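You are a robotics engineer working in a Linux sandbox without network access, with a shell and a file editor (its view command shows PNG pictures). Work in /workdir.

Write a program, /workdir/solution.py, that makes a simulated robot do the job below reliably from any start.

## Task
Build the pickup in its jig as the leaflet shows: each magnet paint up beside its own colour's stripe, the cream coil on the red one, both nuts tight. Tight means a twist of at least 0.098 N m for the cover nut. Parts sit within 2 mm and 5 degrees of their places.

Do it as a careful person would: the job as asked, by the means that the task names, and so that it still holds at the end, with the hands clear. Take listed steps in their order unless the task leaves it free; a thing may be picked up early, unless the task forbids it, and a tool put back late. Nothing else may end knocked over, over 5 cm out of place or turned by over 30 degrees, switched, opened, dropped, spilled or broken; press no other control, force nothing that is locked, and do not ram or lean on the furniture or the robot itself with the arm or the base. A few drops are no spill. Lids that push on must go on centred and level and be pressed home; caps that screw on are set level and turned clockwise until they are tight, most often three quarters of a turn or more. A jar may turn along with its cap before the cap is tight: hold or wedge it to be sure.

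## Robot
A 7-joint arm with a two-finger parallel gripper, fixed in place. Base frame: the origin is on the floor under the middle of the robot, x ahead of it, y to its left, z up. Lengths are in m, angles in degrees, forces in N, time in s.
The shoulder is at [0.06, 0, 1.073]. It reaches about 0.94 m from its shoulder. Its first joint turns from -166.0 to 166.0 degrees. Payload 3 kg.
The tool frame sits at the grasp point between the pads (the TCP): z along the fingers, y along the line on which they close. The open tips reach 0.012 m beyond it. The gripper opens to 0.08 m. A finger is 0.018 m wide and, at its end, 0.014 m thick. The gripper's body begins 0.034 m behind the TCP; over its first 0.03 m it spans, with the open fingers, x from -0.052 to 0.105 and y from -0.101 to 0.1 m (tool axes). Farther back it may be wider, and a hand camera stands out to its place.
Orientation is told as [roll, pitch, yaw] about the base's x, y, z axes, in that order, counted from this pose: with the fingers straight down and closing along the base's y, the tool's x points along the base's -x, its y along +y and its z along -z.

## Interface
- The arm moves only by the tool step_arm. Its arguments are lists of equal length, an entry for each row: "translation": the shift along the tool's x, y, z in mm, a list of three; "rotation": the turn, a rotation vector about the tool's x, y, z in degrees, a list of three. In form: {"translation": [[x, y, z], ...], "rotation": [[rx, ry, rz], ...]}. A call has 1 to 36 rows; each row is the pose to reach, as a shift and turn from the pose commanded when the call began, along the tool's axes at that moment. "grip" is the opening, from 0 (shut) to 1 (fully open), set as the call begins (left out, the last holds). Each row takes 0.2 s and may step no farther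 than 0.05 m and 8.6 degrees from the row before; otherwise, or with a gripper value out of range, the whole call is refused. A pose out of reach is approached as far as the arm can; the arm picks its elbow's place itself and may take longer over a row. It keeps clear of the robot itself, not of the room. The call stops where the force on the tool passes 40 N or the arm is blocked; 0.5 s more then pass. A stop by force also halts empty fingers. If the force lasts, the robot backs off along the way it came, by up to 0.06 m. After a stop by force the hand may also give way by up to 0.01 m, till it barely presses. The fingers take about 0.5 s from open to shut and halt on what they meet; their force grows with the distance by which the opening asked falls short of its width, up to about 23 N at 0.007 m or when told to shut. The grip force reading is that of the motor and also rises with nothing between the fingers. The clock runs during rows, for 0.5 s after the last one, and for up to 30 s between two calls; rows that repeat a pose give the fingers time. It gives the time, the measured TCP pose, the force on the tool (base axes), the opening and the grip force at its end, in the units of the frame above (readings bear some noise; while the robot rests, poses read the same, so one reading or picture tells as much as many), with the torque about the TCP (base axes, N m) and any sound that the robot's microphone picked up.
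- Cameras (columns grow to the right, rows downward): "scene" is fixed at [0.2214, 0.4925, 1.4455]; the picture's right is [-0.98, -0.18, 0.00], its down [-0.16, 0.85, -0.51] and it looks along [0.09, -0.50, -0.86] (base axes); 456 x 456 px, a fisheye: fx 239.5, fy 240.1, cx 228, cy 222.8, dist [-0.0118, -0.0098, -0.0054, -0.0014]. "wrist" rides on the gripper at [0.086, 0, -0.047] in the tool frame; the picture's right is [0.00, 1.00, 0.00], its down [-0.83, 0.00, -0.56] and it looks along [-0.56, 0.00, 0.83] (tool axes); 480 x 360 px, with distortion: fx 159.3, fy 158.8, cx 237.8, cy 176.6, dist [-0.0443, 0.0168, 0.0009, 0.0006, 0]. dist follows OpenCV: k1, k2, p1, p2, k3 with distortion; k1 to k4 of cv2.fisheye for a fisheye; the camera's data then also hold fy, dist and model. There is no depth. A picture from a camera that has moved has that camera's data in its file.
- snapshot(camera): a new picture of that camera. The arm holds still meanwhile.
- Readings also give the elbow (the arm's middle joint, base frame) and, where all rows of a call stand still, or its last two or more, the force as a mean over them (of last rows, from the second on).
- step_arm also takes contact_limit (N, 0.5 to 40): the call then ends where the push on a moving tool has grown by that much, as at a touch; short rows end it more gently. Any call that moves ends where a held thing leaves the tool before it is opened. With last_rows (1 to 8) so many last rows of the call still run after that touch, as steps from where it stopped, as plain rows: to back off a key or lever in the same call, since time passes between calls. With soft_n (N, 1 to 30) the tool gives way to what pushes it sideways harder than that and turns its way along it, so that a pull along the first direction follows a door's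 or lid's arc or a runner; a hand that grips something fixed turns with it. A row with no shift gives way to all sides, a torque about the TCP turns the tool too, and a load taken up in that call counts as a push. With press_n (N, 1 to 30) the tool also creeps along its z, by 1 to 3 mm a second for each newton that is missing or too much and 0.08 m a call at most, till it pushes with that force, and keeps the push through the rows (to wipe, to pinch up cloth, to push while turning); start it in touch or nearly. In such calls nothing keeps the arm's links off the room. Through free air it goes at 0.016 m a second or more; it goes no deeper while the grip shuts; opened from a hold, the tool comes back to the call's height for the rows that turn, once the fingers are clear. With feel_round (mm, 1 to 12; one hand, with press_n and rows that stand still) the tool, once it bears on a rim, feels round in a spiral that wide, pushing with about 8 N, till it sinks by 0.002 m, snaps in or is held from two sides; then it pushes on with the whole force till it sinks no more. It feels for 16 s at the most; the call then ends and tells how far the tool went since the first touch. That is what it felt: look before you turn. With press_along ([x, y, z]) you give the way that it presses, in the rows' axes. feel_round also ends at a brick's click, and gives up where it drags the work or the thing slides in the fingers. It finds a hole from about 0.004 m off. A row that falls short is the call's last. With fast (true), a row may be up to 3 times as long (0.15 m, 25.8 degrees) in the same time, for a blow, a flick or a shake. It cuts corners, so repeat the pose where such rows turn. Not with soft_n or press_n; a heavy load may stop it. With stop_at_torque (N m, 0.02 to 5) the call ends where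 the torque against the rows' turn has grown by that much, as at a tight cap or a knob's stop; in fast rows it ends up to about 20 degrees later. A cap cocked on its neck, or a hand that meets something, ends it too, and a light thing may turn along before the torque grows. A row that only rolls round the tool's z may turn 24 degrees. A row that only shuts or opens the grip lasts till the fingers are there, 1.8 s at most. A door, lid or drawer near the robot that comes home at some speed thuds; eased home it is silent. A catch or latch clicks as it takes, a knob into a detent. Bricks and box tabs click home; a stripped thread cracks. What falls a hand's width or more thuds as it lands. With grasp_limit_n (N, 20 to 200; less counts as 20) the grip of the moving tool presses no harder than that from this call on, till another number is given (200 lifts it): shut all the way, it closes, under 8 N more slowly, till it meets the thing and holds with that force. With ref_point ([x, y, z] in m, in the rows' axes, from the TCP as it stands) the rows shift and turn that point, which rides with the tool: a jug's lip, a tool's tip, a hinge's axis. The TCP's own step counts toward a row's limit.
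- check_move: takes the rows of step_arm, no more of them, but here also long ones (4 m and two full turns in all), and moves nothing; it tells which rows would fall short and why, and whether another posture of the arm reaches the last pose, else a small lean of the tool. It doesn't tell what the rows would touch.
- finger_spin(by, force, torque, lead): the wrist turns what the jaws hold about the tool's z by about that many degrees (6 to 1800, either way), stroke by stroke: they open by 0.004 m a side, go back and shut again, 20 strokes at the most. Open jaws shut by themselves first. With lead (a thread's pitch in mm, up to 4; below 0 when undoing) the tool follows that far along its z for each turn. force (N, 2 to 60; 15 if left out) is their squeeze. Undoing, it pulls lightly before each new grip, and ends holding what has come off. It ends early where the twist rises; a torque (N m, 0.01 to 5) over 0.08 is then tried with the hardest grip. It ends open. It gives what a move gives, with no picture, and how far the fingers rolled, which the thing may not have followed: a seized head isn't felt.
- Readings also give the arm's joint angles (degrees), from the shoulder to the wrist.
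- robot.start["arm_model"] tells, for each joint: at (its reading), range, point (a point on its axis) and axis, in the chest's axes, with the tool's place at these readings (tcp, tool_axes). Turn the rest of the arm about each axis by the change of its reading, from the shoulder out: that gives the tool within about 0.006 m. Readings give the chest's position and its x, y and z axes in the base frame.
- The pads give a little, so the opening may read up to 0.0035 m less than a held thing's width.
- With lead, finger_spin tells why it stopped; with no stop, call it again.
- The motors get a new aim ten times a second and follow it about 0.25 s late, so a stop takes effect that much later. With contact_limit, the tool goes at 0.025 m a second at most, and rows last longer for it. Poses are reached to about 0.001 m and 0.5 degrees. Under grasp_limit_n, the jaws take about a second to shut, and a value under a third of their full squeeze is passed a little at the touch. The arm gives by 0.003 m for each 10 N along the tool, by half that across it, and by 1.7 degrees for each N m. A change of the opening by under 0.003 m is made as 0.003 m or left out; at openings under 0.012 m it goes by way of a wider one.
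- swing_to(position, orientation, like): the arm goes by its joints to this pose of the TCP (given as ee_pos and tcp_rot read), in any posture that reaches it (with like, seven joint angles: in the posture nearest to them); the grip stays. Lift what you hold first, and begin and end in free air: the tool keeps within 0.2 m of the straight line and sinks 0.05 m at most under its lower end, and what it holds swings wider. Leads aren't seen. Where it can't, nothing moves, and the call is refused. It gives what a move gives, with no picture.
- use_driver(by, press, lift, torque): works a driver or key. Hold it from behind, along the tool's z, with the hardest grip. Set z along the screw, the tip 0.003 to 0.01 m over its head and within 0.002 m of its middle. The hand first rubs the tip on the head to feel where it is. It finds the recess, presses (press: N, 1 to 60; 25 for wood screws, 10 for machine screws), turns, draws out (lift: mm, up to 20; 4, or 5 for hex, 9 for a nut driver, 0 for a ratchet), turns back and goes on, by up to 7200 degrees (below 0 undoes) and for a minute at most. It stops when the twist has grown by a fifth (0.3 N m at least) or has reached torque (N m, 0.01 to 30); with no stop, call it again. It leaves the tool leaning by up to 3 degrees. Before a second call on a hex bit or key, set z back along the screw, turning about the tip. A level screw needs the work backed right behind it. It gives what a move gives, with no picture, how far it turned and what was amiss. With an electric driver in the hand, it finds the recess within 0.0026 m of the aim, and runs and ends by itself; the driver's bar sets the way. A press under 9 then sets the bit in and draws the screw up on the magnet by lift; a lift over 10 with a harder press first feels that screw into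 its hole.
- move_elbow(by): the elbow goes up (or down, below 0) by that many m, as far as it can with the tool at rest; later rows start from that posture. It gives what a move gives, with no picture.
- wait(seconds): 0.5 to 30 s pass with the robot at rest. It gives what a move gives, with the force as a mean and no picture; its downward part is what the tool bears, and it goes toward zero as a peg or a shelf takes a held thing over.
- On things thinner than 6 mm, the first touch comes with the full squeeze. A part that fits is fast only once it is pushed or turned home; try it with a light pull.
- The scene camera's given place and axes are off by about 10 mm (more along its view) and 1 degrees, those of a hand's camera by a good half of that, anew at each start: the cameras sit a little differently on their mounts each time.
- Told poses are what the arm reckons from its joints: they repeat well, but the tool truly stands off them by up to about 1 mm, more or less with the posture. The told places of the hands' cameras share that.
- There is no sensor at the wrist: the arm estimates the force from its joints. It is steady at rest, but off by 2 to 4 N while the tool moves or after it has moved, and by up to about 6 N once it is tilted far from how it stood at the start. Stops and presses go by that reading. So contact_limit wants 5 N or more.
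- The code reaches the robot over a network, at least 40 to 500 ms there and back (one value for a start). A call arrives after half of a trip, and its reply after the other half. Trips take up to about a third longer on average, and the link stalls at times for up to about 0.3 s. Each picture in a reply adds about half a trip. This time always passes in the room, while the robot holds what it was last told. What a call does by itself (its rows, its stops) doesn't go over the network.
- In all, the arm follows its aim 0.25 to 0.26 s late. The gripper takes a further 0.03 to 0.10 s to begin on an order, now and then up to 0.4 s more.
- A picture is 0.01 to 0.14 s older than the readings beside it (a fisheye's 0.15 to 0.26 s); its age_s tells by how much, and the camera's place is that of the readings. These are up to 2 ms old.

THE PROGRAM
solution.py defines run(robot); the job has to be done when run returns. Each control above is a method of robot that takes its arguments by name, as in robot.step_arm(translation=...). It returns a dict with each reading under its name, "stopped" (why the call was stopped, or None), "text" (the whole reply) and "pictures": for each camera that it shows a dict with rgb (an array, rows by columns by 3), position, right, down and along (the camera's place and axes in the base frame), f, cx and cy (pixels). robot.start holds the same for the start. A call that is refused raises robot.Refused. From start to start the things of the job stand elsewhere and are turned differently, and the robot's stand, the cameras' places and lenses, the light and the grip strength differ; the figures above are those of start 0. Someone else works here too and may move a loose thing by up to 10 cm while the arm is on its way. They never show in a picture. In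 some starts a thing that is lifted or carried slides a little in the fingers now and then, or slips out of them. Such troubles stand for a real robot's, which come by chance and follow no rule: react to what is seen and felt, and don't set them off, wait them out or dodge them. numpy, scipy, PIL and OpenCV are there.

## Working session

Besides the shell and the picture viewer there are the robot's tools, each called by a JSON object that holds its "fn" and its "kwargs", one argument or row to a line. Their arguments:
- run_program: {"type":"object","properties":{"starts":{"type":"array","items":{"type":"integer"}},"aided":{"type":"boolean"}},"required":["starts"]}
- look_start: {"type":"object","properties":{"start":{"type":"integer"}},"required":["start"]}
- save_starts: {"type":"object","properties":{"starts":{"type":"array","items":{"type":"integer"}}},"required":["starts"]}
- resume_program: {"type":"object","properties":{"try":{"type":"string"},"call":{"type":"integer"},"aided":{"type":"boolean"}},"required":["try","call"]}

Start 0 reads:
time_s: 0.0
ee_pos: [-0.0548, 0.4071, 1.0002]
tcp_rot: [0.0, 0.0, 0.0]
ft_force: [0.0, 0.0, 0.0]
wrist_torque: [0.0, 0.0, 0.0]
finger_gap: 0.0799
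grip_force: 0.0
joint angles: [74.3, -18.6, 31.5, 147.1, 12.6, 49.5, 96.1]
elbow: [0.009, -0.021, 1.3949]
chest position: [0.0, -0.0, 1.073]
chest axes: [[1.0, 0.0, 0.0], [0.0, 1.0, 0.0], [0.0, 0.0, 1.0]]
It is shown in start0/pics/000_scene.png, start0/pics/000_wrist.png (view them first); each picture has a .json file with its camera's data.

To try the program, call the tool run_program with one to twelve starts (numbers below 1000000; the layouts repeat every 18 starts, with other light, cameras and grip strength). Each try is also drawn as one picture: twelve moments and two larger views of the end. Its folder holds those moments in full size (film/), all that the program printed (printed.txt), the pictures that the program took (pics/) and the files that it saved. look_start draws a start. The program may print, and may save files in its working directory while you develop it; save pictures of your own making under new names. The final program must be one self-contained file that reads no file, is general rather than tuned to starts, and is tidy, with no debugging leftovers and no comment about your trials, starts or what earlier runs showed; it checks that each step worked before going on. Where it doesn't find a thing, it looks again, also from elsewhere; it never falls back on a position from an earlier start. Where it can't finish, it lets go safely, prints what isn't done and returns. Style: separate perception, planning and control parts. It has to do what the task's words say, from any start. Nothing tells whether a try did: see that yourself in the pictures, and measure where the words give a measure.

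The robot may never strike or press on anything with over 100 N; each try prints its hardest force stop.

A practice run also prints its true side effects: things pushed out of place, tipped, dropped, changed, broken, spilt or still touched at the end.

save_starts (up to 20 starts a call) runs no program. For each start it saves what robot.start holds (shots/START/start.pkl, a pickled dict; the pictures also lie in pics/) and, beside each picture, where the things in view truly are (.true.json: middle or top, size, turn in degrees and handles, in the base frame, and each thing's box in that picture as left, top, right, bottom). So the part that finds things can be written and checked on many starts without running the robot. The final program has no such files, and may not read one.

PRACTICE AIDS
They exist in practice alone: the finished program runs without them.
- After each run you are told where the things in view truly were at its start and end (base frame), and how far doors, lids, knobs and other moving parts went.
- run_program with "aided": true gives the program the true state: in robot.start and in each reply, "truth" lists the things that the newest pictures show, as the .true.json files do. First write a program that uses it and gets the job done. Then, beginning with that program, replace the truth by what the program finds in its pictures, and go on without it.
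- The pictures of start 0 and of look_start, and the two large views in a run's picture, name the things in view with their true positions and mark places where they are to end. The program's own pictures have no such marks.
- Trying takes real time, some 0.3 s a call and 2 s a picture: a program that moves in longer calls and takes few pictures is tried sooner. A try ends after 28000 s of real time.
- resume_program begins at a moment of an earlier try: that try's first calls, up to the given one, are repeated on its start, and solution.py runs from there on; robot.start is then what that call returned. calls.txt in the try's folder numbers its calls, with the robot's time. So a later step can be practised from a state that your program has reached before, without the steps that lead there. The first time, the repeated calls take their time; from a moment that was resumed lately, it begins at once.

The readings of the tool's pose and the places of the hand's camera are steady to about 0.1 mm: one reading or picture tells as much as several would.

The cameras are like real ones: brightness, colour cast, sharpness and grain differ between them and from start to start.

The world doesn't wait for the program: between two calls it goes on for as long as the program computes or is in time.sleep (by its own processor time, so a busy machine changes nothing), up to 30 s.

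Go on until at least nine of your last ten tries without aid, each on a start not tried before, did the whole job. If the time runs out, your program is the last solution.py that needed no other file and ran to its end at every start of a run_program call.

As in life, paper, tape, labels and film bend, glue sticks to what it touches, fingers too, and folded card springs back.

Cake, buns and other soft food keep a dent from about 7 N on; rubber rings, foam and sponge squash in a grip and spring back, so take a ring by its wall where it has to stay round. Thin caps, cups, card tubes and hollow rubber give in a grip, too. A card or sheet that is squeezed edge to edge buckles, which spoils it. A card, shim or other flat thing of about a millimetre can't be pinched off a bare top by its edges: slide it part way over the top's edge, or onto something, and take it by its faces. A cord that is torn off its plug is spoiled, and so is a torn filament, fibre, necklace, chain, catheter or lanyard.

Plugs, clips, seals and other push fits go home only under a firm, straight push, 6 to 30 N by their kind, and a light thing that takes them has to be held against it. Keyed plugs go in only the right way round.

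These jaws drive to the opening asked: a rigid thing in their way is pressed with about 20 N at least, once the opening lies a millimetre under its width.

```bash
cd /workdir; ls -laR . | head -50; cat start0/pics/*.json; nproc; free -g
```

```text
.:
total 16
drwxr-xr-x  4 agent agent 4096 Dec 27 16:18 .
drwxr-xr-x 22 root  root  4096 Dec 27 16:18 ..
drwxr-xr-x  2 agent agent 4096 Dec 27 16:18 pics
drwxr-xr-x  3 agent agent 4096 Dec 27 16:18 start0

./pics:
total 8
drwxr-xr-x 2 agent agent 4096 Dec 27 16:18 .
drwxr-xr-x 4 agent agent 4096 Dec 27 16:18 ..

./start0:
total 12
drwxr-xr-x 3 agent agent 4096 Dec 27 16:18 .
drwxr-xr-x 4 agent agent 4096 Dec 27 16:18 ..
drwxr-xr-x 2 agent agent 4096 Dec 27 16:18 pics

./start0/pics:
total 612
drwxr-xr-x 2 agent agent   4096 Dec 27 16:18 .
drwxr-xr-x 3 agent agent   4096 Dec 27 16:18 ..
-rw-r--r-- 1 agent agent    277 Jan  1  1970 000_scene.json
-rw-r--r-- 1 agent agent 351601 Jan  1  1970 000_scene.png
-rw-r--r-- 1 agent agent    273 Jan  1  1970 000_wrist.json
-rw-r--r-- 1 agent agent 257036 Jan  1  1970 000_wrist.png
{"position": [0.2214, 0.4925, 1.4455], "right": [-0.9831, -0.1829, 0.0], "down": [-0.1577, 0.8477, -0.5065], "along": [0.0926, -0.498, -0.8622], "f": 239.5, "cx": 228.0, "cy": 222.8, "fy": 240.1, "dist": [-0.0118, -0.0098, -0.0054, -0.0014], "model": "fisheye", "age_s": 0.226}{"position": [-0.1392, 0.4076, 1.0475], "right": [-0.0019, 1.0, 0.0024], "down": [0.8267, 0.0002, 0.5626], "along": [0.5626, 0.0031, -0.8267], "f": 159.3, "cx": 237.8, "cy": 176.6, "fy": 158.8, "dist": [-0.0443, 0.0168, 0.0009, 0.0006, 0], "model": "radial", "age_s": 0.03}2
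               total        used        free      shared  buff/cache   available
Mem:               3           0           3           0           0           3
Swap:              0           0           0
```

View /workdir/start0/pics/000_scene.png

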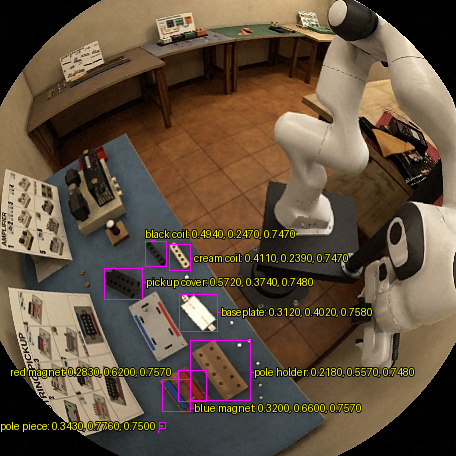

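View /workdir/start0/pics/000_wrist.png

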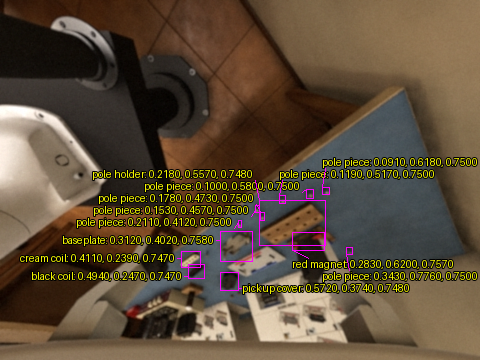

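{"fn": "save_starts", "kwargs": {
  "starts": [0,1,2,3,4,5,6,7,8,9,10,11,12,13,14,15,16,17]
}}

```text
shots/0: start.pkl, pics/000_scene.true.json, pics/000_wrist.true.json
shots/1: start.pkl, pics/000_scene.true.json, pics/000_wrist.true.json
shots/2: start.pkl, pics/000_scene.true.json, pics/000_wrist.true.json
shots/3: start.pkl, pics/000_scene.true.json, pics/000_wrist.true.json
shots/4: start.pkl, pics/000_scene.true.json, pics/000_wrist.true.json
shots/5: start.pkl, pics/000_scene.true.json, pics/000_wrist.true.json
shots/6: start.pkl, pics/000_scene.true.json, pics/000_wrist.true.json
shots/7: start.pkl, pics/000_scene.true.json, pics/000_wrist.true.json
shots/8: start.pkl, pics/000_scene.true.json, pics/000_wrist.true.json
shots/9: start.pkl, pics/000_scene.true.json, pics/000_wrist.true.json
shots/10: start.pkl, pics/000_scene.true.json, pics/000_wrist.true.json
shots/11: start.pkl, pics/000_scene.true.json, pics/000_wrist.true.json
shots/12: start.pkl, pics/000_scene.true.json, pics/000_wrist.true.json
shots/13: start.pkl, pics/000_scene.true.json, pics/000_wrist.true.json
shots/14: start.pkl, pics/000_scene.true.json, pics/000_wrist.true.json
shots/15: start.pkl, pics/000_scene.true.json, pics/000_wrist.true.json
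shots/16: start.pkl, pics/000_scene.true.json, pics/000_wrist.true.json
shots/17: start.pkl, pics/000_scene.true.json, pics/000_wrist.true.json
```

```bash
cd /workdir; ls -R shots/0; cat shots/0/pics/000_scene.true.json; echo; cat shots/0/pics/000_wrist.true.json; python3 -c "
import pickle
s=pickle.load(open('shots/0/start.pkl','rb'))
for k,v in s.items():
    if k!='pictures': print(k,':',v)
for k,v in s['pictures'].items():
    print(k,{a:(b if a!='rgb' else b.shape) for a,b in v.items()})
"; python3 -V; pip list 2>/dev/null
```

```text
shots/0:
pics
start.pkl

shots/0/pics:
000_scene.json
000_scene.png
000_scene.true.json
000_wrist.json
000_wrist.png
000_wrist.true.json
{"time_s": 0.0, "things": [{"name": "baseplate", "centre": [0.312, 0.402, 0.758], "size": [0.136, 0.053, 0.036], "yaw": 144.0, "tilt": 0, "foot_top_z": [0.74, 0.776], "box": [179, 294, 217, 331]}, {"name": "red magnet", "centre": [0.283, 0.62, 0.757], "size": [0.096, 0.022, 0.006], "yaw": -43.0, "tilt": 0, "foot_top_z": [0.754, 0.76], "box": [178, 370, 206, 401]}, {"name": "cream coil", "centre": [0.411, 0.239, 0.747], "size": [0.096, 0.023, 0.014], "yaw": 138.0, "tilt": 0, "foot_top_z": [0.74, 0.754], "box": [169, 244, 190, 270]}, {"name": "blue magnet", "centre": [0.32, 0.66, 0.757], "size": [0.096, 0.022, 0.006], "yaw": -43.0, "tilt": 0, "foot_top_z": [0.754, 0.76], "box": [162, 379, 190, 411]}, {"name": "black coil", "centre": [0.494, 0.247, 0.747], "size": [0.096, 0.023, 0.014], "yaw": 145.0, "tilt": 0, "foot_top_z": [0.74, 0.754], "box": [145, 241, 166, 266]}, {"name": "pole piece", "centre": [0.211, 0.412, 0.75], "size": [0.01, 0.01, 0.02], "yaw": -146.0, "tilt": 0, "foot_top_z": [0.74, 0.76]}, {"name": "pole piece", "centre": [0.178, 0.473, 0.75], "size": [0.01, 0.01, 0.02], "yaw": 177.0, "tilt":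 0, "foot_top_z": [0.74, 0.76]}, {"name": "pole piece", "centre": [0.153, 0.457, 0.75], "size": [0.01, 0.01, 0.02], "yaw": -82.0, "tilt": 0, "foot_top_z": [0.74, 0.76]}, {"name": "pole piece", "centre": [0.1, 0.58, 0.75], "size": [0.01, 0.01, 0.02], "yaw": 120.0, "tilt": 0, "foot_top_z": [0.74, 0.76]}, {"name": "pole piece", "centre": [0.119, 0.517, 0.75], "size": [0.01, 0.01, 0.02], "yaw": 156.0, "tilt": 0, "foot_top_z": [0.74, 0.76]}, {"name": "pole piece", "centre": [0.343, 0.776, 0.75], "size": [0.01, 0.01, 0.02], "yaw": 97.0, "tilt": 0, "foot_top_z": [0.74, 0.76], "box": [159, 422, 165, 428]}, {"name": "pole piece", "centre": [0.091, 0.618, 0.75], "size": [0.01, 0.01, 0.02], "yaw": 150.0, "tilt": 0, "foot_top_z": [0.74, 0.76]}, {"name": "pickup cover", "centre": [0.572, 0.374, 0.748], "size": [0.142, 0.058, 0.016], "yaw": -9.0, "tilt": 0, "foot_top_z": [0.74, 0.756], "box": [104, 268, 142, 299]}, {"name": "pole holder", "centre": [0.218, 0.557, 0.748], "size": [0.17, 0.076, 0.016], "yaw": -45.0, "tilt": 0, "foot_top_z": [0.74, 0.756], "box": [190, 340, 250, 400]}]}
{"time_s": 0.0, "things": [{"name": "baseplate", "centre": [0.312, 0.402, 0.758], "size": [0.136, 0.053, 0.036], "yaw": 144.0, "tilt": 0, "foot_top_z": [0.74, 0.776], "box": [220, 231, 252, 261]}, {"name": "red magnet", "centre": [0.283, 0.62, 0.757], "size": [0.096, 0.022, 0.006], "yaw": -43.0, "tilt": 0, "foot_top_z": [0.754, 0.76], "box": [292, 232, 324, 250]}, {"name": "cream coil", "centre": [0.411, 0.239, 0.747], "size": [0.096, 0.023, 0.014], "yaw": 138.0, "tilt": 0, "foot_top_z": [0.74, 0.754], "box": [181, 251, 200, 267]}, {"name": "blue magnet", "centre": [0.32, 0.66, 0.757], "size": [0.096, 0.022, 0.006], "yaw": -43.0, "tilt": 0, "foot_top_z": [0.754, 0.76]}, {"name": "black coil", "centre": [0.494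, 0.247, 0.747], "size": [0.096, 0.023, 0.014], "yaw": 145.0, "tilt": 0, "foot_top_z": [0.74, 0.754], "box": [188, 264, 204, 278]}, {"name": "pole piece", "centre": [0.211, 0.412, 0.75], "size": [0.01, 0.01, 0.02], "yaw": -146.0, "tilt": 0, "foot_top_z": [0.74, 0.76], "box": [238, 220, 241, 227]}, {"name": "pole piece", "centre": [0.178, 0.473, 0.75], "size": [0.01, 0.01, 0.02], "yaw": 177.0, "tilt": 0, "foot_top_z": [0.74, 0.76], "box": [260, 212, 264, 220]}, {"name": "pole piece", "centre": [0.153, 0.457, 0.75], "size": [0.01, 0.01, 0.02], "yaw": -82.0, "tilt": 0, "foot_top_z": [0.74, 0.76], "box": [255, 205, 259, 212]}, {"name": "pole piece", "centre": [0.1, 0.58, 0.75], "size": [0.01, 0.01, 0.02], "yaw": 120.0, "tilt": 0, "foot_top_z": [0.74, 0.76], "box": [306, 189, 313, 198]}, {"name": "pole piece", "centre": [0.119, 0.517, 0.75], "size": [0.01, 0.01, 0.02], "yaw": 156.0, "tilt": 0, "foot_top_z": [0.74, 0.76], "box": [279, 195, 285, 203]}, {"name": "pole piece", "centre": [0.343, 0.776, 0.75], "size": [0.01, 0.01, 0.02], "yaw": 97.0, "tilt": 0, "foot_top_z": [0.74, 0.76], "box": [346, 247, 352, 254]}, {"name": "pole piece", "centre": [0.091, 0.618, 0.75], "size": [0.01, 0.01, 0.02], "yaw": 150.0, "tilt": 0, "foot_top_z": [0.74, 0.76], "box": [322, 187, 329, 194]}, {"name": "pickup cover", "centre": [0.572, 0.374, 0.748], "size": [0.142, 0.058, 0.016], "yaw": -9.0, "tilt": 0, "foot_top_z": [0.74, 0.756], "box": [220, 272, 238, 290]}, {"name": "pole holder", "centre": [0.218, 0.557, 0.748], "size": [0.17, 0.076, 0.016], "yaw": -45.0, "tilt": 0, "foot_top_z": [0.74, 0.756], "box": [259, 200, 325, 245]}]}stopped : None
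text : time_s: 0.0
ee_pos: [-0.0548, 0.4071, 1.0002]
tcp_rot: [0.0, 0.0, 0.0]
ft_force: [0.0, 0.0, 0.0]
wrist_torque: [0.0, 0.0, 0.0]
finger_gap: 0.0799
grip_force: 0.0
joint angles: [74.3, -18.6, 31.5, 147.1, 12.6, 49.5, 96.1]
elbow: [0.009, -0.021, 1.3949]
chest position: [0.0, -0.0, 1.073]
chest axes: [[1.0, 0.0, 0.0], [0.0, 1.0, 0.0], [0.0, 0.0, 1.0]]
time_s : 0.0
ee_pos : [-0.0548, 0.4071, 1.0002]
tcp_rot : [0.0, 0.0, 0.0]
ft_force : [0.0, 0.0, 0.0]
wrist_torque : [0.0, 0.0, 0.0]
finger_gap : 0.0799
grip_force : 0.0
joint angles : [74.3, -18.6, 31.5, 147.1, 12.6, 49.5, 96.1]
elbow : [0.009, -0.021, 1.3949]
chest position : [0.0, -0.0, 1.073]
chest axes : [[1.0, 0.0, 0.0], [0.0, 1.0, 0.0], [0.0, 0.0, 1.0]]
arm_model : {'at': [74.26, -18.62, 31.48, 147.15, 12.63, 49.54, 96.08], 'range': [[-164.0, 164.0], [-99.0, 99.0], [-164.0, 164.0], [6.0, 174.0], [-164.0, 164.0], [-33.0, 179.0], [-209.0, 119.0]], 'point': [[0.06, 0.0, 0.0], [0.06, 0.0, 0.0], [0.0326, -0.0971, 0.2995], [0.0092, -0.0213, 0.3219], [-0.0454, 0.3194, 0.1343], [-0.0454, 0.3194, 0.1343], [-0.0547, 0.407, 0.0273]], 'axis': [[0.0, 0.0, 1.0], [-0.9625, 0.2713, 0.0], [-0.0867, -0.3074, 0.9476], [-0.9551, -0.245, -0.1668], [-0.081, 0.7571, -0.6483], [-0.9943, -0.1066, -0.0003], [0.0002, 0.0007, -1.0]], 'slides': [False, False, False, False, False, False, False], 'tcp': [-0.0547, 0.4071, -0.0727], 'tool_axes': [[-1.0, -0.0007, -0.0002], [-0.0007, 1.0, 0.0007], [0.0002, 0.0007, -1.0]]}
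scene {'position': array([0.2214, 0.4925, 1.4455]), 'right': array([-0.9831, -0.1829,  0.    ]), 'down': array([-0.1577,  0.8477, -0.5065]), 'along': array([ 0.0926, -0.498 , -0.8622]), 'f': 239.5, 'cx': 228.0, 'cy': 222.8, 'fy': 240.1, 'dist': array([-0.0118, -0.0098, -0.0054, -0.0014]), 'model': 'fisheye', 'age_s': 0.226, 'rgb': (456, 456, 3)}
wrist {'position': array([-0.1392,  0.4076,  1.0475]), 'right': array([-0.0019,  1.    ,  0.0024]), 'down': array([8.267e-01, 2.000e-04, 5.626e-01]), 'along': array([ 0.5626,  0.0031, -0.8267]), 'f': 159.3, 'cx': 237.8, 'cy': 176.6, 'fy': 158.8, 'dist': array([-0.0443,  0.0168,  0.0009,  0.0006,  0.    ]), 'model': 'radial', 'age_s': 0.03, 'rgb': (360, 480, 3)}
Python 3.13.15
```

```bash
cd /workdir; mkdir -p v; python3 -c "
from PIL import Image
im=Image.open('shots/0/pics/000_scene.png'); im.crop((0,130,300,456)).resize((1200,1304),Image.LANCZOS).save('v/a.png')
W=Image.new('RGB',(456*3,456*3))
for i in range(9): W.paste(Image.open(f'shots/{i}/pics/000_scene.png'),(456*(i%3),456*(i//3)))
W.save('v/b.png')
for i in range(9): W.paste(Image.open(f'shots/{i+9}/pics/000_scene.png'),(456*(i%3),456*(i//3)))
W.save('v/c.png')
import cv2,scipy,numpy;print(cv2.__version__,scipy.__version__,numpy.__version__)
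"; python3 -c "import matplotlib; print(matplotlib.__version__)"; python3 -c "import sklearn"; python3 -c "import torch"; which gcc g++ cc
```

```text
4.12.0 1.16.1 2.3.5Traceback (most recent call last):
  File "<string>", line 1, in <module>
    import matplotlib; print(matplotlib.__version__)
    ^^^^^^^^^^^^^^^^^
ModuleNotFoundError: No module named 'matplotlib'
Traceback (most recent call last):
  File "<string>", line 1, in <module>
    import sklearn
ModuleNotFoundError: No module named 'sklearn'
Traceback (most recent call last):
  File "<string>", line 1, in <module>
    import torch
ModuleNotFoundError: No module named 'torch'
which: no gcc in (/usr/local/sbin:/usr/local/bin:/usr/sbin:/usr/bin:/sbin:/bin)
which: no g++ in (/usr/local/sbin:/usr/local/bin:/usr/sbin:/usr/bin:/sbin:/bin)
which: no cc in (/usr/local/sbin:/usr/local/bin:/usr/sbin:/usr/bin:/sbin:/bin)
```

View /workdir/v/a.png

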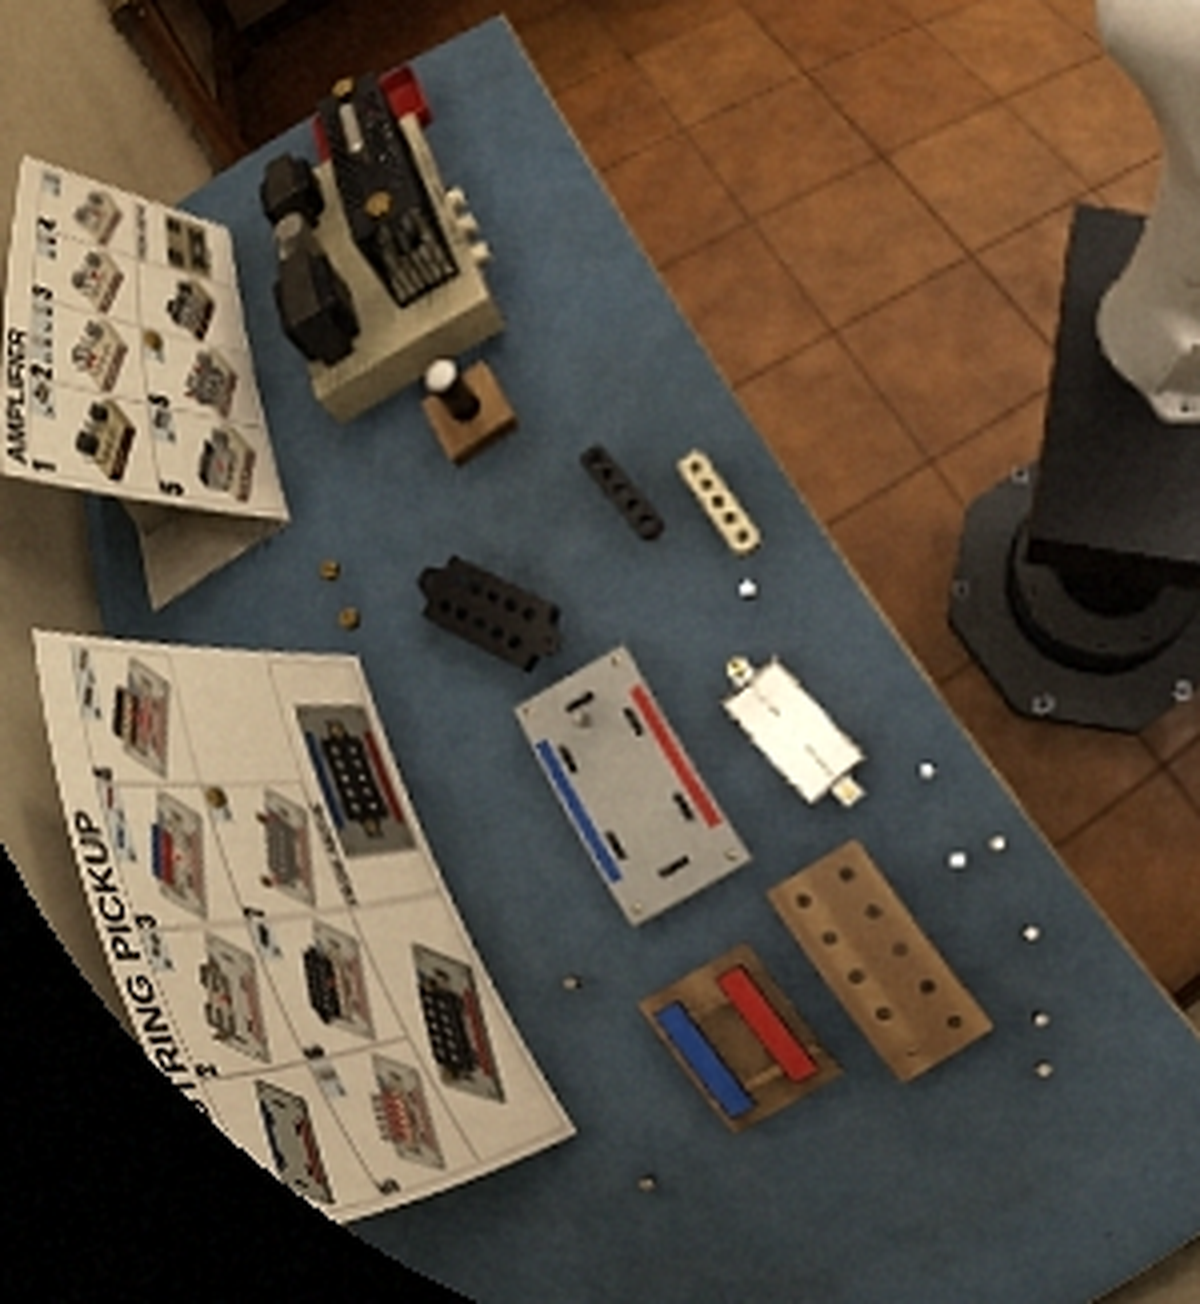

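View /workdir/v/b.png

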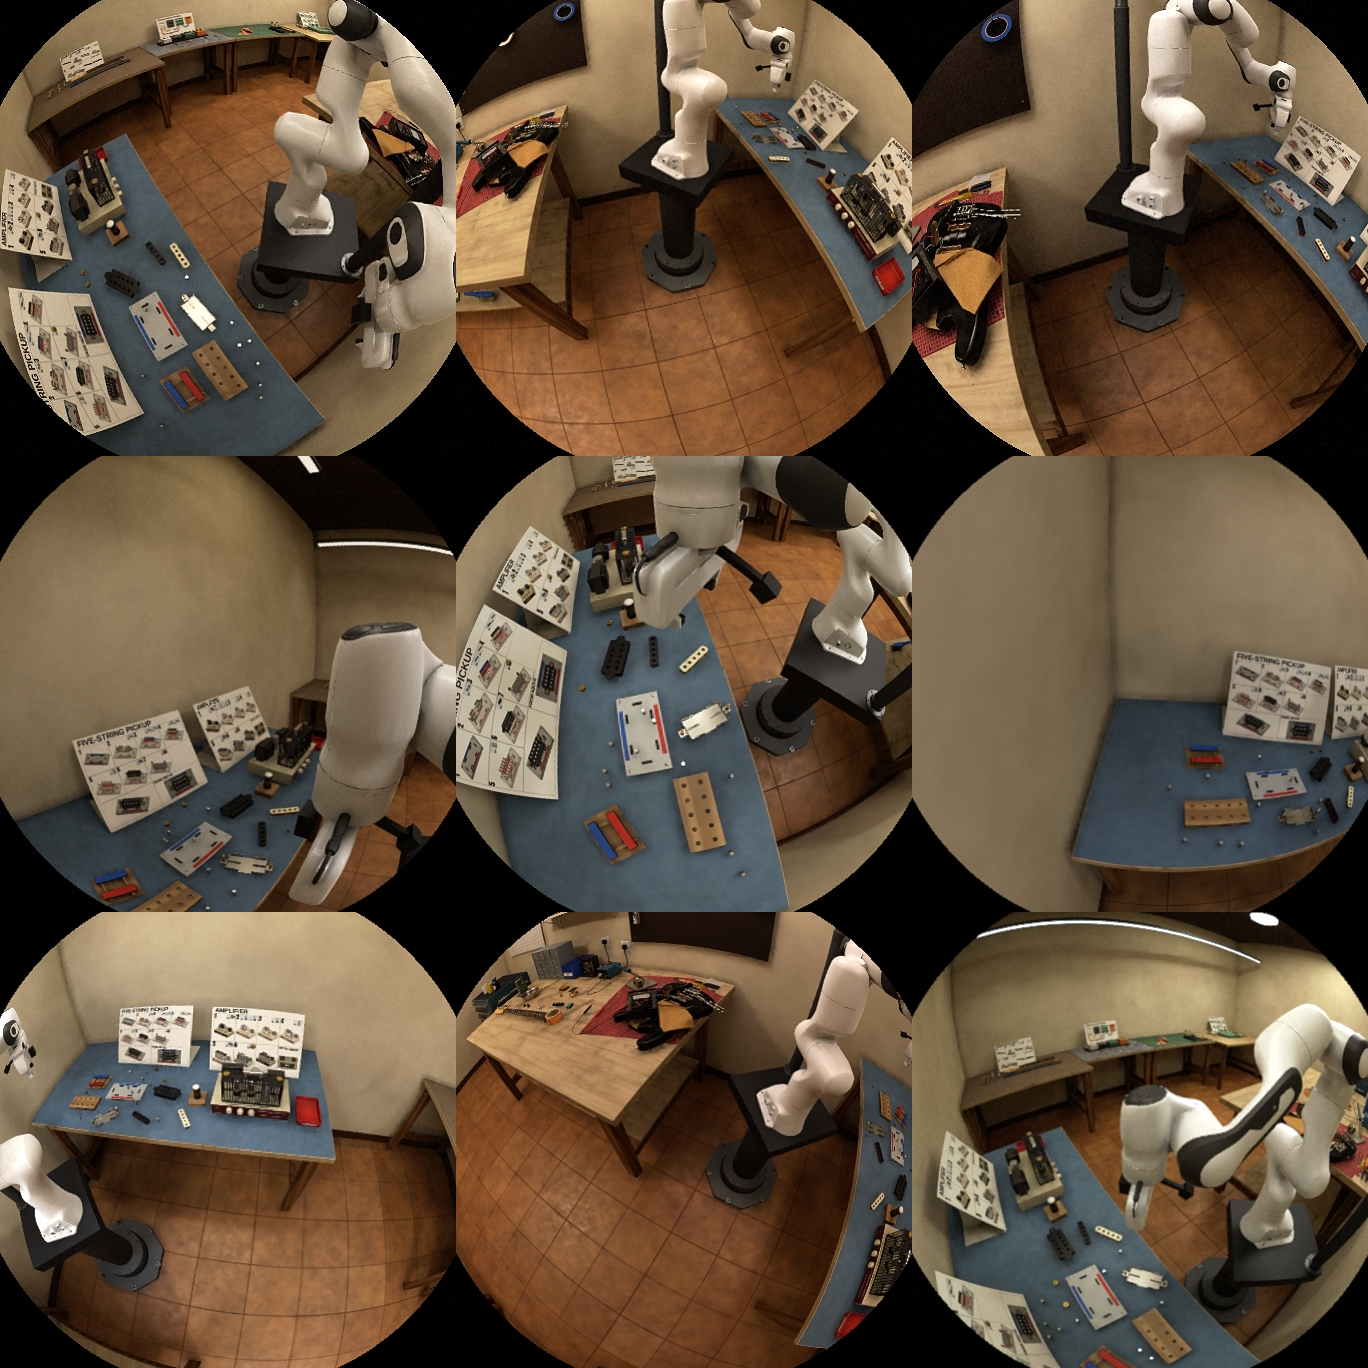

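View /workdir/v/c.png

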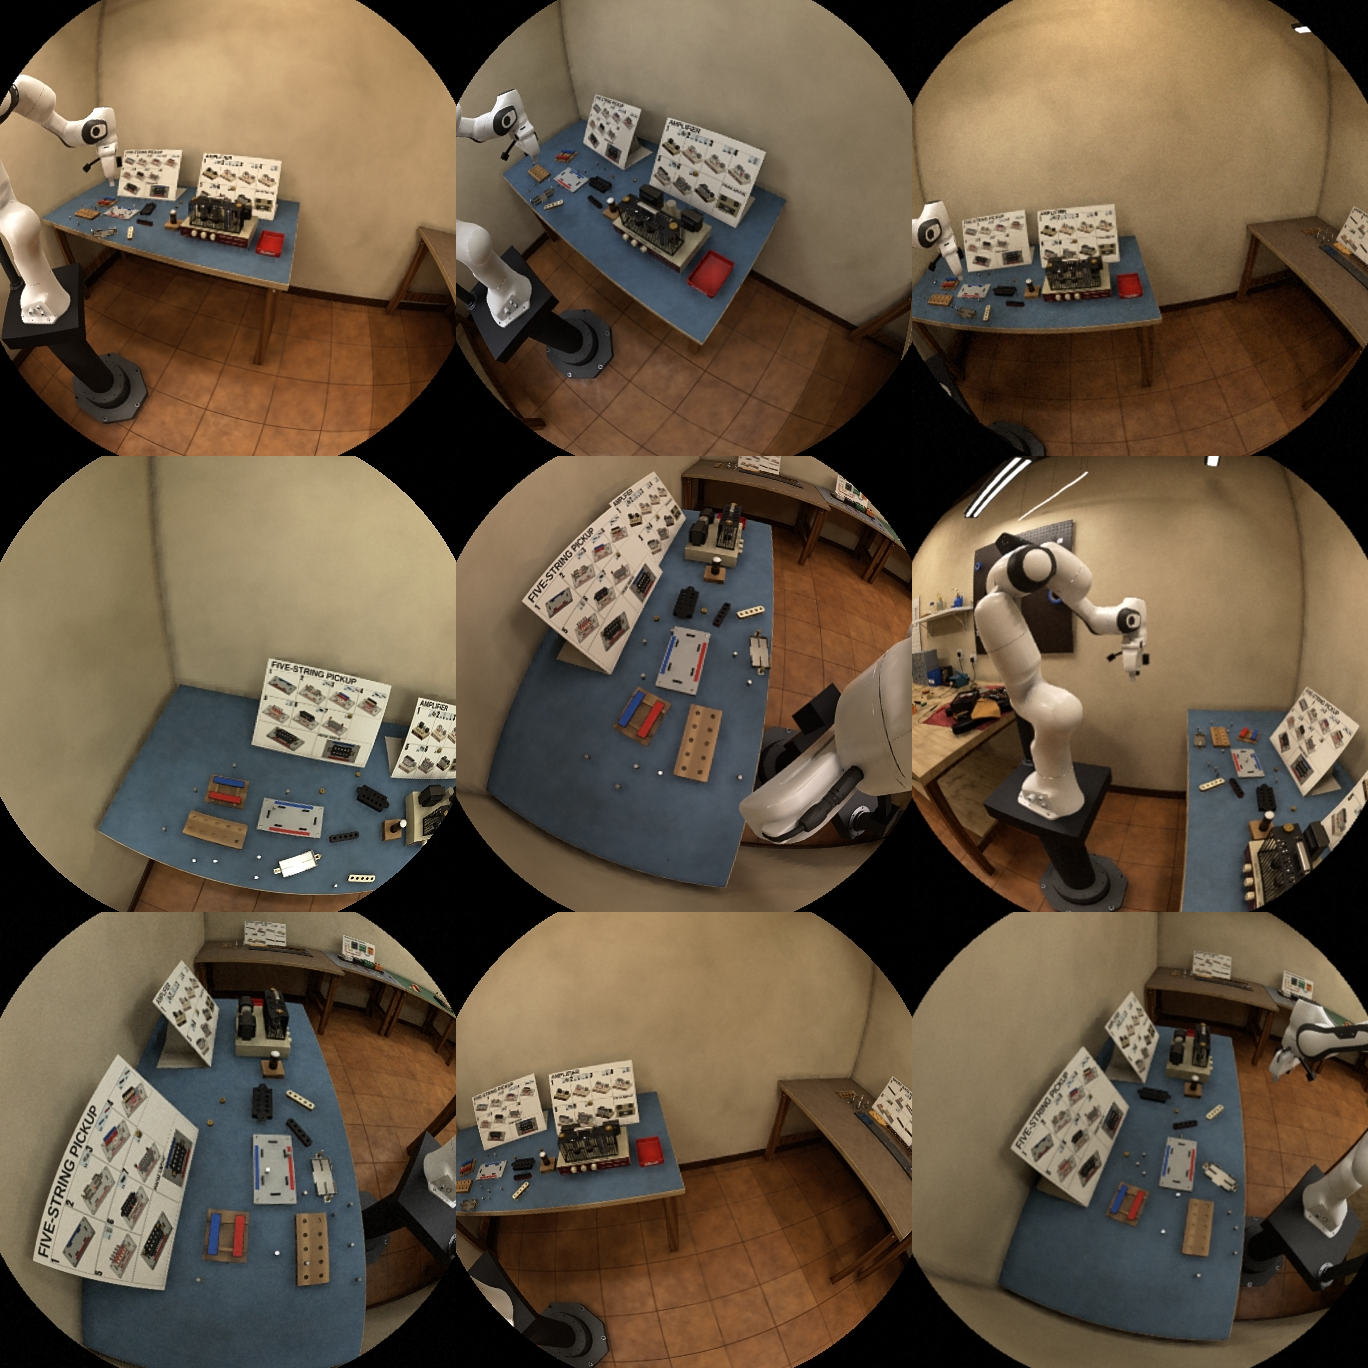

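```bash
cd /workdir; python3 -c "
import json,pickle
for i in range(18):
    s=pickle.load(open(f'shots/{i}/start.pkl','rb'))
    print('==',i,s['ee_pos'],s['tcp_rot'],s['joint angles'], s['chest position'], s['pictures']['wrist']['rgb'].shape, s['pictures']['wrist']['f'])
    T={}
    for c in ('scene','wrist'):
        for t in json.load(open(f'shots/{i}/pics/000_{c}.true.json'))['things']:
            T[(t['name'],tuple(t['centre']))]=t
    P=[]
    for k,t in sorted(T.items()):
        if k[0]=='pole piece': P.append(tuple(t['centre'])+((t['tilt'],) if t['tilt'] else ()))
        else: print('  ',t['name'],t['centre'],t['yaw'],t['tilt'],t['size'] if i<2 or k[0] not in('baseplate','red magnet','blue magnet','cream coil','black coil','pickup cover','pole holder') else '',end=';')
    print(); print('   poles',P)
"
```

```text
== 0 [-0.0548, 0.4071, 1.0002] [0.0, 0.0, 0.0] [74.3, -18.6, 31.5, 147.1, 12.6, 49.5, 96.1] [0.0, -0.0, 1.073] (360, 480, 3) 159.3
   baseplate [0.312, 0.402, 0.758] 144.0 0 [0.136, 0.053, 0.036];   black coil [0.494, 0.247, 0.747] 145.0 0 [0.096, 0.023, 0.014];   blue magnet [0.32, 0.66, 0.757] -43.0 0 [0.096, 0.022, 0.006];   cream coil [0.411, 0.239, 0.747] 138.0 0 [0.096, 0.023, 0.014];   pickup cover [0.572, 0.374, 0.748] -9.0 0 [0.142, 0.058, 0.016];   pole holder [0.218, 0.557, 0.748] -45.0 0 [0.17, 0.076, 0.016];   red magnet [0.283, 0.62, 0.757] -43.0 0 [0.096, 0.022, 0.006];
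   poles [(0.091, 0.618, 0.75), (0.1, 0.58, 0.75), (0.119, 0.517, 0.75), (0.153, 0.457, 0.75), (0.178, 0.473, 0.75), (0.211, 0.412, 0.75), (0.343, 0.776, 0.75)]
== 1 [0.2561, 0.4257, 1.0081] [0.0, 0.0, 0.0] [64.9, -8.8, 0.4, 138.7, 0.1, 50.1, 65.2] [-0.0, -0.0002, 1.0731] (360, 480, 3) 159.3
   baseplate [0.262, 0.376, 0.758] -153.0 0 [0.136, 0.053, 0.036];   black coil [0.523, 0.336, 0.747] -173.0 0 [0.096, 0.023, 0.014];   blue magnet [0.238, 0.672, 0.757] -42.0 0 [0.096, 0.022, 0.006];   cover nut [0.467, 0.399, 0.745] 127.0 0 [0.015, 0.015, 0.011];   cream coil [0.36, 0.245, 0.747] 34.0 0 [0.096, 0.023, 0.014];   pickup cover [0.458, 0.498, 0.748] 129.0 0 [0.142, 0.058, 0.016];   red magnet [0.202, 0.631, 0.757] -42.0 0 [0.096, 0.022, 0.006];
   poles [(0.107, 0.457, 0.75), (0.129, 0.772, 0.75), (0.139, 0.626, 0.75), (0.148, 0.387, 0.75), (0.292, 0.581, 0.75), (0.325, 0.508, 0.762), (0.369, 0.567, 0.75), (0.384, 0.561, 0.745, 90), (0.385, 0.626, 0.75)]
== 2 [0.422, 0.3386, 0.9954] [0.0, -0.1, 0.0] [42.9, -3.3, 0.3, 134.5, 0.0, 48.7, 43.1] [0.0001, 0.0001, 1.0732] (360, 480, 3) 159.3
   baseplate [0.467, 0.143, 0.758] -57.0 0 ;   black coil [0.591, 0.067, 0.747] 93.0 0 ;   blue magnet [0.48, 0.479, 0.757] -38.0 0 ;   cover nut [0.722, 0.334, 0.745] -80.0 0 [0.015, 0.015, 0.011];   cream coil [0.676, -0.031, 0.747] -66.0 0 ;   pickup cover [0.736, 0.166, 0.748] -37.0 0 ;   red magnet [0.447, 0.437, 0.757] -38.0 0 ;
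   poles [(0.314, 0.457, 0.75), (0.345, 0.207, 0.75), (0.349, 0.447, 0.75), (0.408, 0.226, 0.75), (0.564, 0.239, 0.762), (0.579, 0.397, 0.75), (0.615, 0.18, 0.762), (0.617, 0.319, 0.75), (0.72, 0.278, 0.75)]
== 3 [0.4114, 0.2602, 1.0289] [0.0, 0.0, 0.0] [36.3, -16.0, 0.3, 142.8, 0.1, 53.3, 36.5] [0.0002, 0.0, 1.073] (360, 480, 3) 159.3
   baseplate [0.593, 0.153, 0.758] 21.0 0 ;   black coil [0.619, 0.032, 0.747] 122.0 0 ;   blue magnet [0.8, 0.434, 0.757] -103.0 0 ;   cream coil [0.606, -0.092, 0.747] 38.0 0 ;   pickup cover [0.753, -0.033, 0.748] 82.0 0 ;   pole holder [0.648, 0.39, 0.748] -90.0 0 ;   red magnet [0.747, 0.446, 0.757] -103.0 0 ;
   poles [(0.558, -0.019, 0.75), (0.564, 0.249, 0.75), (0.566, 0.485, 0.75), (0.579, 0.325, 0.75), (0.6, 0.518, 0.75), (0.655, 0.23, 0.75)]
== 4 [0.3482, 0.4219, 1.0419] [0.0, 0.0, 0.0] [54.9, -4.4, 0.7, 128.2, 0.1, 56.1, 55.6] [0.0, -0.0001, 1.0731] (360, 480, 3) 159.3
   baseplate [0.28, 0.476, 0.758] 61.0 0 ;   black coil [0.495, 0.38, 0.747] -51.0 0 ;   blue magnet [0.317, 0.841, 0.757] -23.0 0 ;   cover nut [0.595, 0.574, 0.745] 33.0 0 [0.015, 0.015, 0.011];   cream coil [0.387, 0.346, 0.747] -100.0 0 ;   pickup cover [0.572, 0.451, 0.748] -64.0 0 ;   red magnet [0.296, 0.791, 0.757] -23.0 0 ;
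   poles [(0.022, 0.743, 0.75), (0.074, 0.709, 0.75), (0.268, 0.589, 0.75), (0.368, 0.622, 0.762), (0.374, 0.544, 0.762), (0.378, 0.723, 0.75), (0.404, 0.702, 0.75), (0.409, 0.538, 0.762), (0.43, 0.643, 0.75)]
== 5 [0.478, 0.122, 1.002] [0.0, 0.0, 0.0] [16.2, -13.9, 0.1, 145.1, 0.0, 48.9, 16.2] [0.0, -0.0, 1.073] (360, 480, 3) 159.3
   baseplate [0.504, 0.247, 0.758] -96.0 0 ;   black coil [0.491, 0.119, 0.747] -177.0 0 ;   blue magnet [0.788, 0.498, 0.757] -91.0 0 ;   cream coil [0.515, 0.011, 0.747] 144.0 0 ;   pickup cover [0.668, 0.08, 0.748] -56.0 0 ;   red magnet [0.734, 0.499, 0.757] -91.0 0 ;
   poles [(0.434, 0.207, 0.75), (0.447, 0.44, 0.75), (0.456, 0.492, 0.75), (0.47, 0.576, 0.75), (0.537, 0.155, 0.75), (0.562, 0.37, 0.75), (0.632, 0.613, 0.75), (0.633, 0.236, 0.762), (0.674, 0.502, 0.75), (0.747, 0.315, 0.75)]
== 6 [0.1563, 0.4423, 1.0737] [-0.1, 0.0, -0.1] [76.6, -16.3, 1.1, 136.0, 0.3, 60.4, 77.5] [0.0, 0.0001, 1.073] (360, 480, 3) 159.3
   baseplate [0.356, 0.314, 0.758] -5.0 0 ;   black coil [0.49, 0.202, 0.747] -70.0 0 ;   blue magnet [0.417, 0.608, 0.757] -45.0 0 ;   cream coil [0.629, 0.083, 0.747] 78.0 0 ;   magnet rest [0.398, 0.589, 0.747] -45.0 0 [0.12, 0.096, 0.014];   pickup cover [0.645, 0.262, 0.748] -58.0 0 ;   pole holder [0.289, 0.486, 0.748] -45.0 0 ;   red magnet [0.379, 0.57, 0.757] -45.0 0 ;
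   poles [(0.244, 0.403, 0.75), (0.315, 0.561, 0.75)]
== 7 [0.1377, 0.5145, 1.0849] [0.1, -0.1, 0.0] [78.1, -5.3, 3.2, 122.7, 0.3, 62.5, 81.2] [0.0, 0.0, 1.0731] (360, 480, 3) 159.3
   baseplate [0.231, 0.439, 0.758] 56.0 0 ;   black coil [0.333, 0.378, 0.747] -21.0 0 ;   blue magnet [0.257, 0.746, 0.757] -68.0 0 ;   cover nut [0.662, 0.508, 0.745] -88.0 0 [0.015, 0.015, 0.011];   cream coil [0.503, 0.233, 0.747] 100.0 0 ;   magnet rest [0.232, 0.735, 0.747] -68.0 0 [0.12, 0.096, 0.014];   pickup cover [0.524, 0.421, 0.748] -64.0 0 ;   pole holder [0.147, 0.628, 0.748] -45.0 0 ;   red magnet [0.207, 0.725, 0.757] -68.0 0 ;
   poles [(0.018, 0.64, 0.75), (0.073, 0.72, 0.75), (0.185, 0.825, 0.75), (0.239, 0.352, 0.75), (0.259, 0.617, 0.75), (0.298, 0.638, 0.745, 90)]
== 8 [0.4629, 0.1465, 0.9975] [0.0, 0.0, 0.1] [20.0, -14.7, 0.0, 146.6, 0.0, 48.1, 19.8] [0.0001, -0.0001, 1.0731] (360, 480, 3) 159.3
   baseplate [0.436, 0.238, 0.758] 173.0 0 ;   black coil [0.666, 0.122, 0.747] 129.0 0 ;   blue magnet [0.485, 0.568, 0.757] -26.0 0 ;   cream coil [0.584, 0.106, 0.747] -14.0 0 ;   pickup cover [0.728, 0.189, 0.748] -40.0 0 ;   red magnet [0.461, 0.519, 0.757] -26.0 0 ;
   poles [(0.373, 0.487, 0.75), (0.376, 0.311, 0.75), (0.407, 0.467, 0.75), (0.528, 0.165, 0.75), (0.56, 0.246, 0.75), (0.588, 0.422, 0.75), (0.628, 0.468, 0.75), (0.648, 0.503, 0.75), (0.671, 0.467, 0.75), (0.705, 0.401, 0.75)]
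== 9 [0.3794, 0.3033, 1.0283] [0.1, -0.1, 0.1] [42.9, -15.4, 0.6, 142.3, 0.2, 53.0, 43.3] [0.0, 0.0001, 1.0729] (360, 480, 3) 159.3
   baseplate [0.288, 0.398, 0.758] 167.0 0 ;   black coil [0.495, 0.405, 0.747] -45.0 0 ;   blue magnet [0.326, 0.793, 0.757] -44.0 0 ;   burnt valve [0.622, 0.315, 0.786] -45.0 0 [0.03, 0.03, 0.075];   cage nut [0.699, 0.216, 0.905] -45.0 0 [0.022, 0.022, 0.011];   cover nut [0.69, 0.5, 0.745] 74.0 0 [0.015, 0.015, 0.011];   cream coil [0.414, 0.336, 0.747] 79.0 0 ;   pickup cover [0.538, 0.541, 0.748] -121.0 0 ;   rectifier valve [0.725, 0.19, 0.843] -45.0 0 [0.03, 0.03, 0.085];   red magnet [0.289, 0.754, 0.757] -44.0 0 ;   valve holder [0.622, 0.315, 0.75] -41.0 0 [0.07, 0.07, 0.021];
   poles [(0.273, 0.583, 0.75), (0.337, 0.602, 0.762), (0.378, 0.521, 0.762), (0.412, 0.535, 0.762), (0.471, 0.613, 0.75)]
== 10 [0.4323, 0.2192, 1.0206] [-0.1, 0.0, -0.1] [29.2, -16.2, 1.3, 144.2, 0.4, 52.0, 30.3] [0.0001, 0.0, 1.0732] (360, 480, 3) 159.3
   baseplate [0.424, 0.319, 0.758] -12.0 0 ;   black coil [0.555, 0.051, 0.747] -95.0 0 ;   blue magnet [0.717, 0.506, 0.757] -74.0 0 ;   cover nut [0.715, 0.107, 0.745] -22.0 0 [0.015, 0.015, 0.011];   cream coil [0.426, 0.212, 0.747] 145.0 0 ;   pickup cover [0.642, 0.116, 0.748] 91.0 0 ;   red magnet [0.665, 0.491, 0.757] -74.0 0 ;
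   poles [(0.395, 0.446, 0.75), (0.447, 0.459, 0.745, 90), (0.514, 0.391, 0.75), (0.521, 0.278, 0.75), (0.521, 0.313, 0.75), (0.531, 0.642, 0.75), (0.634, 0.276, 0.762), (0.663, 0.261, 0.75), (0.732, 0.185, 0.75)]
== 11 [0.4457, 0.2478, 1.0026] [0.0, 0.0, -0.1] [32.7, -10.0, 0.0, 140.9, 0.0, 49.2, 32.8] [-0.0, 0.0001, 1.073] (360, 480, 3) 159.3
   baseplate [0.396, 0.343, 0.758] -55.0 0 ;   black coil [0.624, 0.211, 0.747] -50.0 0 ;   blue magnet [0.409, 0.682, 0.757] -44.0 0 ;   burnt valve [0.728, 0.209, 0.786] -45.0 0 [0.03, 0.03, 0.075];   cage nut [0.805, 0.11, 0.905] -45.0 0 [0.022, 0.022, 0.011];   cover nut [0.628, 0.553, 0.745] -108.0 0 [0.015, 0.015, 0.011];   cover nut [0.715, 0.375, 0.745] 80.0 0 [0.015, 0.015, 0.011];   cream coil [0.487, 0.256, 0.747] 54.0 0 ;   pickup cover [0.631, 0.332, 0.748] -50.0 0 ;   red magnet [0.371, 0.642, 0.757] -44.0 0 ;   valve holder [0.728, 0.209, 0.75] -41.0 0 [0.07, 0.07, 0.021];
   poles [(0.338, 0.584, 0.75), (0.341, 0.446, 0.75), (0.492, 0.37, 0.75), (0.546, 0.511, 0.745, 90), (0.576, 0.582, 0.75)]
== 12 [-0.1286, 0.3644, 1.0415] [0.1, 0.0, 0.0] [52.3, -44.3, 59.2, 143.5, 40.0, 68.7, 85.5] [0.0001, 0.0001, 1.073] (360, 480, 3) 159.3
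   baseplate [0.249, 0.449, 0.758] -17.0 0 ;   black coil [0.411, 0.425, 0.747] -34.0 0 ;   blue magnet [0.22, 0.779, 0.757] -42.0 0 ;   cream coil [0.365, 0.269, 0.747] -52.0 0 ;   pickup cover [0.577, 0.455, 0.748] 110.0 0 ;   red magnet [0.185, 0.738, 0.757] -42.0 0 ;
   poles [(-0.019, 0.727, 0.75), (0.017, 0.605, 0.75), (0.066, 0.579, 0.75), (0.119, 0.805, 0.75), (0.133, 0.482, 0.75), (0.266, 0.824, 0.75), (0.29, 0.317, 0.75)]
== 13 [0.1697, 0.3699, 1.0538] [0.0, 0.0, 0.0] [71.9, -27.5, 1.5, 149.0, 0.8, 58.5, 72.8] [-0.0001, -0.0001, 1.073] (360, 480, 3) 159.3
   baseplate [0.407, 0.139, 0.758] -35.0 0 ;   black coil [0.569, 0.154, 0.747] -59.0 0 ;   blue magnet [0.436, 0.511, 0.757] -59.0 0 ;   cream coil [0.531, 0.069, 0.747] -99.0 0 ;   magnet rest [0.413, 0.497, 0.747] -59.0 0 [0.12, 0.096, 0.014];   pickup cover [0.66, 0.224, 0.748] -44.0 0 ;   pole holder [0.289, 0.416, 0.748] -45.0 0 ;   red magnet [0.39, 0.483, 0.757] -59.0 0 ;
   poles [(0.171, 0.381, 0.75), (0.272, 0.525, 0.75), (0.29, 0.625, 0.75), (0.311, 0.565, 0.75), (0.347, 0.228, 0.75), (0.385, 0.661, 0.75)]
== 14 [0.2303, 0.3735, 1.0571] [-0.2, -0.1, 0.1] [64.4, -22.9, 1.1, 144.7, 0.4, 58.4, 65.1] [-0.0, -0.0, 1.0731] (360, 480, 3) 159.3
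   baseplate [0.502, 0.455, 0.758] -94.0 0 ;   black coil [0.615, 0.135, 0.747] -76.0 0 ;   blue magnet [0.771, 0.497, 0.757] -117.0 0 ;   cover nut [0.796, 0.011, 0.745] -176.0 0 [0.015, 0.015, 0.011];   cream coil [0.53, 0.148, 0.747] -150.0 0 ;   pickup cover [0.708, 0.07, 0.748] -97.0 0 ;   red magnet [0.723, 0.522, 0.757] -117.0 0 ;
   poles []
== 15 [0.0558, 0.3701, 1.0617] [0.0, 0.1, -0.2] [71.3, -32.7, 18.1, 150.4, 11.1, 61.5, 81.5] [0.0001, -0.0001, 1.0729] (360, 480, 3) 159.3
   baseplate [0.384, 0.325, 0.758] 139.0 0 ;   black coil [0.516, 0.27, 0.747] -11.0 0 ;   blue magnet [0.471, 0.619, 0.757] -48.0 0 ;   cream coil [0.584, 0.176, 0.747] 8.0 0 ;   pickup cover [0.655, 0.271, 0.748] -48.0 0 ;   pole holder [0.289, 0.486, 0.748] -45.0 0 ;   red magnet [0.432, 0.583, 0.757] -48.0 0 ;
   poles [(0.14, 0.468, 0.75)]
== 16 [0.1185, 0.5055, 1.0873] [0.0, 0.0, 0.0] [76.5, -7.3, 6.7, 124.5, 1.0, 62.8, 82.6] [0.0, -0.0001, 1.0728] (360, 480, 3) 159.3
   baseplate [0.187, 0.497, 0.758] -42.0 0 ;   black coil [0.5, 0.376, 0.747] -43.0 0 ;   blue magnet [0.283, 0.792, 0.757] -31.0 0 ;   cream coil [0.453, 0.311, 0.747] 6.0 0 ;   pickup cover [0.543, 0.439, 0.748] -48.0 0 ;   pole holder [0.183, 0.663, 0.748] -45.0 0 ;   red magnet [0.255, 0.746, 0.757] -31.0 0 ;
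   poles [(0.087, 0.609, 0.75), (0.11, 0.635, 0.75), (0.326, 0.672, 0.745, 90)]
== 17 [0.4558, -0.0657, 0.9932] [0.0, -0.1, -0.1] [-5.9, -19.2, -3.6, 151.7, -1.6, 47.4, -8.1] [0.0001, 0.0, 1.073] (360, 480, 3) 159.3
   baseplate [0.374, 0.25, 0.758] -167.0 0 ;   black coil [0.607, 0.211, 0.747] -111.0 0 ;   blue magnet [0.49, 0.56, 0.757] -54.0 0 ;   burnt valve [0.728, 0.068, 0.786] -45.0 0 [0.03, 0.03, 0.075];   cage nut [0.805, -0.031, 0.905] -45.0 0 [0.022, 0.022, 0.011];   cover nut [0.618, 0.457, 0.745] 3.0 0 [0.015, 0.015, 0.011];   cover nut [0.678, 0.197, 0.745] -62.0 0 [0.015, 0.015, 0.011];   cream coil [0.589, 0.073, 0.747] 98.0 0 ;   pickup cover [0.795, 0.219, 0.748] -139.0 0 ;   rectifier valve [0.832, -0.058, 0.843] -45.0 0 [0.03, 0.03, 0.085];   red magnet [0.446, 0.528, 0.757] -54.0 0 ;   valve cage [0.871, -0.098, 0.864] -45.0 0 [0.22, 0.068, 0.132];   valve holder [0.728, 0.068, 0.75] -41.0 0 [0.07, 0.07, 0.021];
   poles [(0.563, 0.448, 0.75), (0.573, 0.258, 0.745, 90), (0.581, 0.411, 0.75)]
```

{"fn": "look_start", "kwargs": {
  "start": 4
}}

```text
time_s: 0.0
ee_pos: [0.3482, 0.4219, 1.0419]
tcp_rot: [0.0, 0.0, 0.0]
ft_force: [0.0, 0.0, 0.0]
wrist_torque: [0.0, 0.0, 0.0]
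finger_gap: 0.0799
grip_force: 0.1
joint angles: [54.9, -4.4, 0.7, 128.2, 0.1, 56.1, 55.6]
elbow: [0.0928, 0.048, 1.394]
chest position: [0.0, -0.0001, 1.0731]
chest axes: [[1.0, 0.0, 0.0], [0.0, 1.0, 0.0], [0.0, 0.0, 1.0]]
pictures: runs/002_start4/pics/000_scene.png, runs/002_start4/pics/000_wrist.png
```

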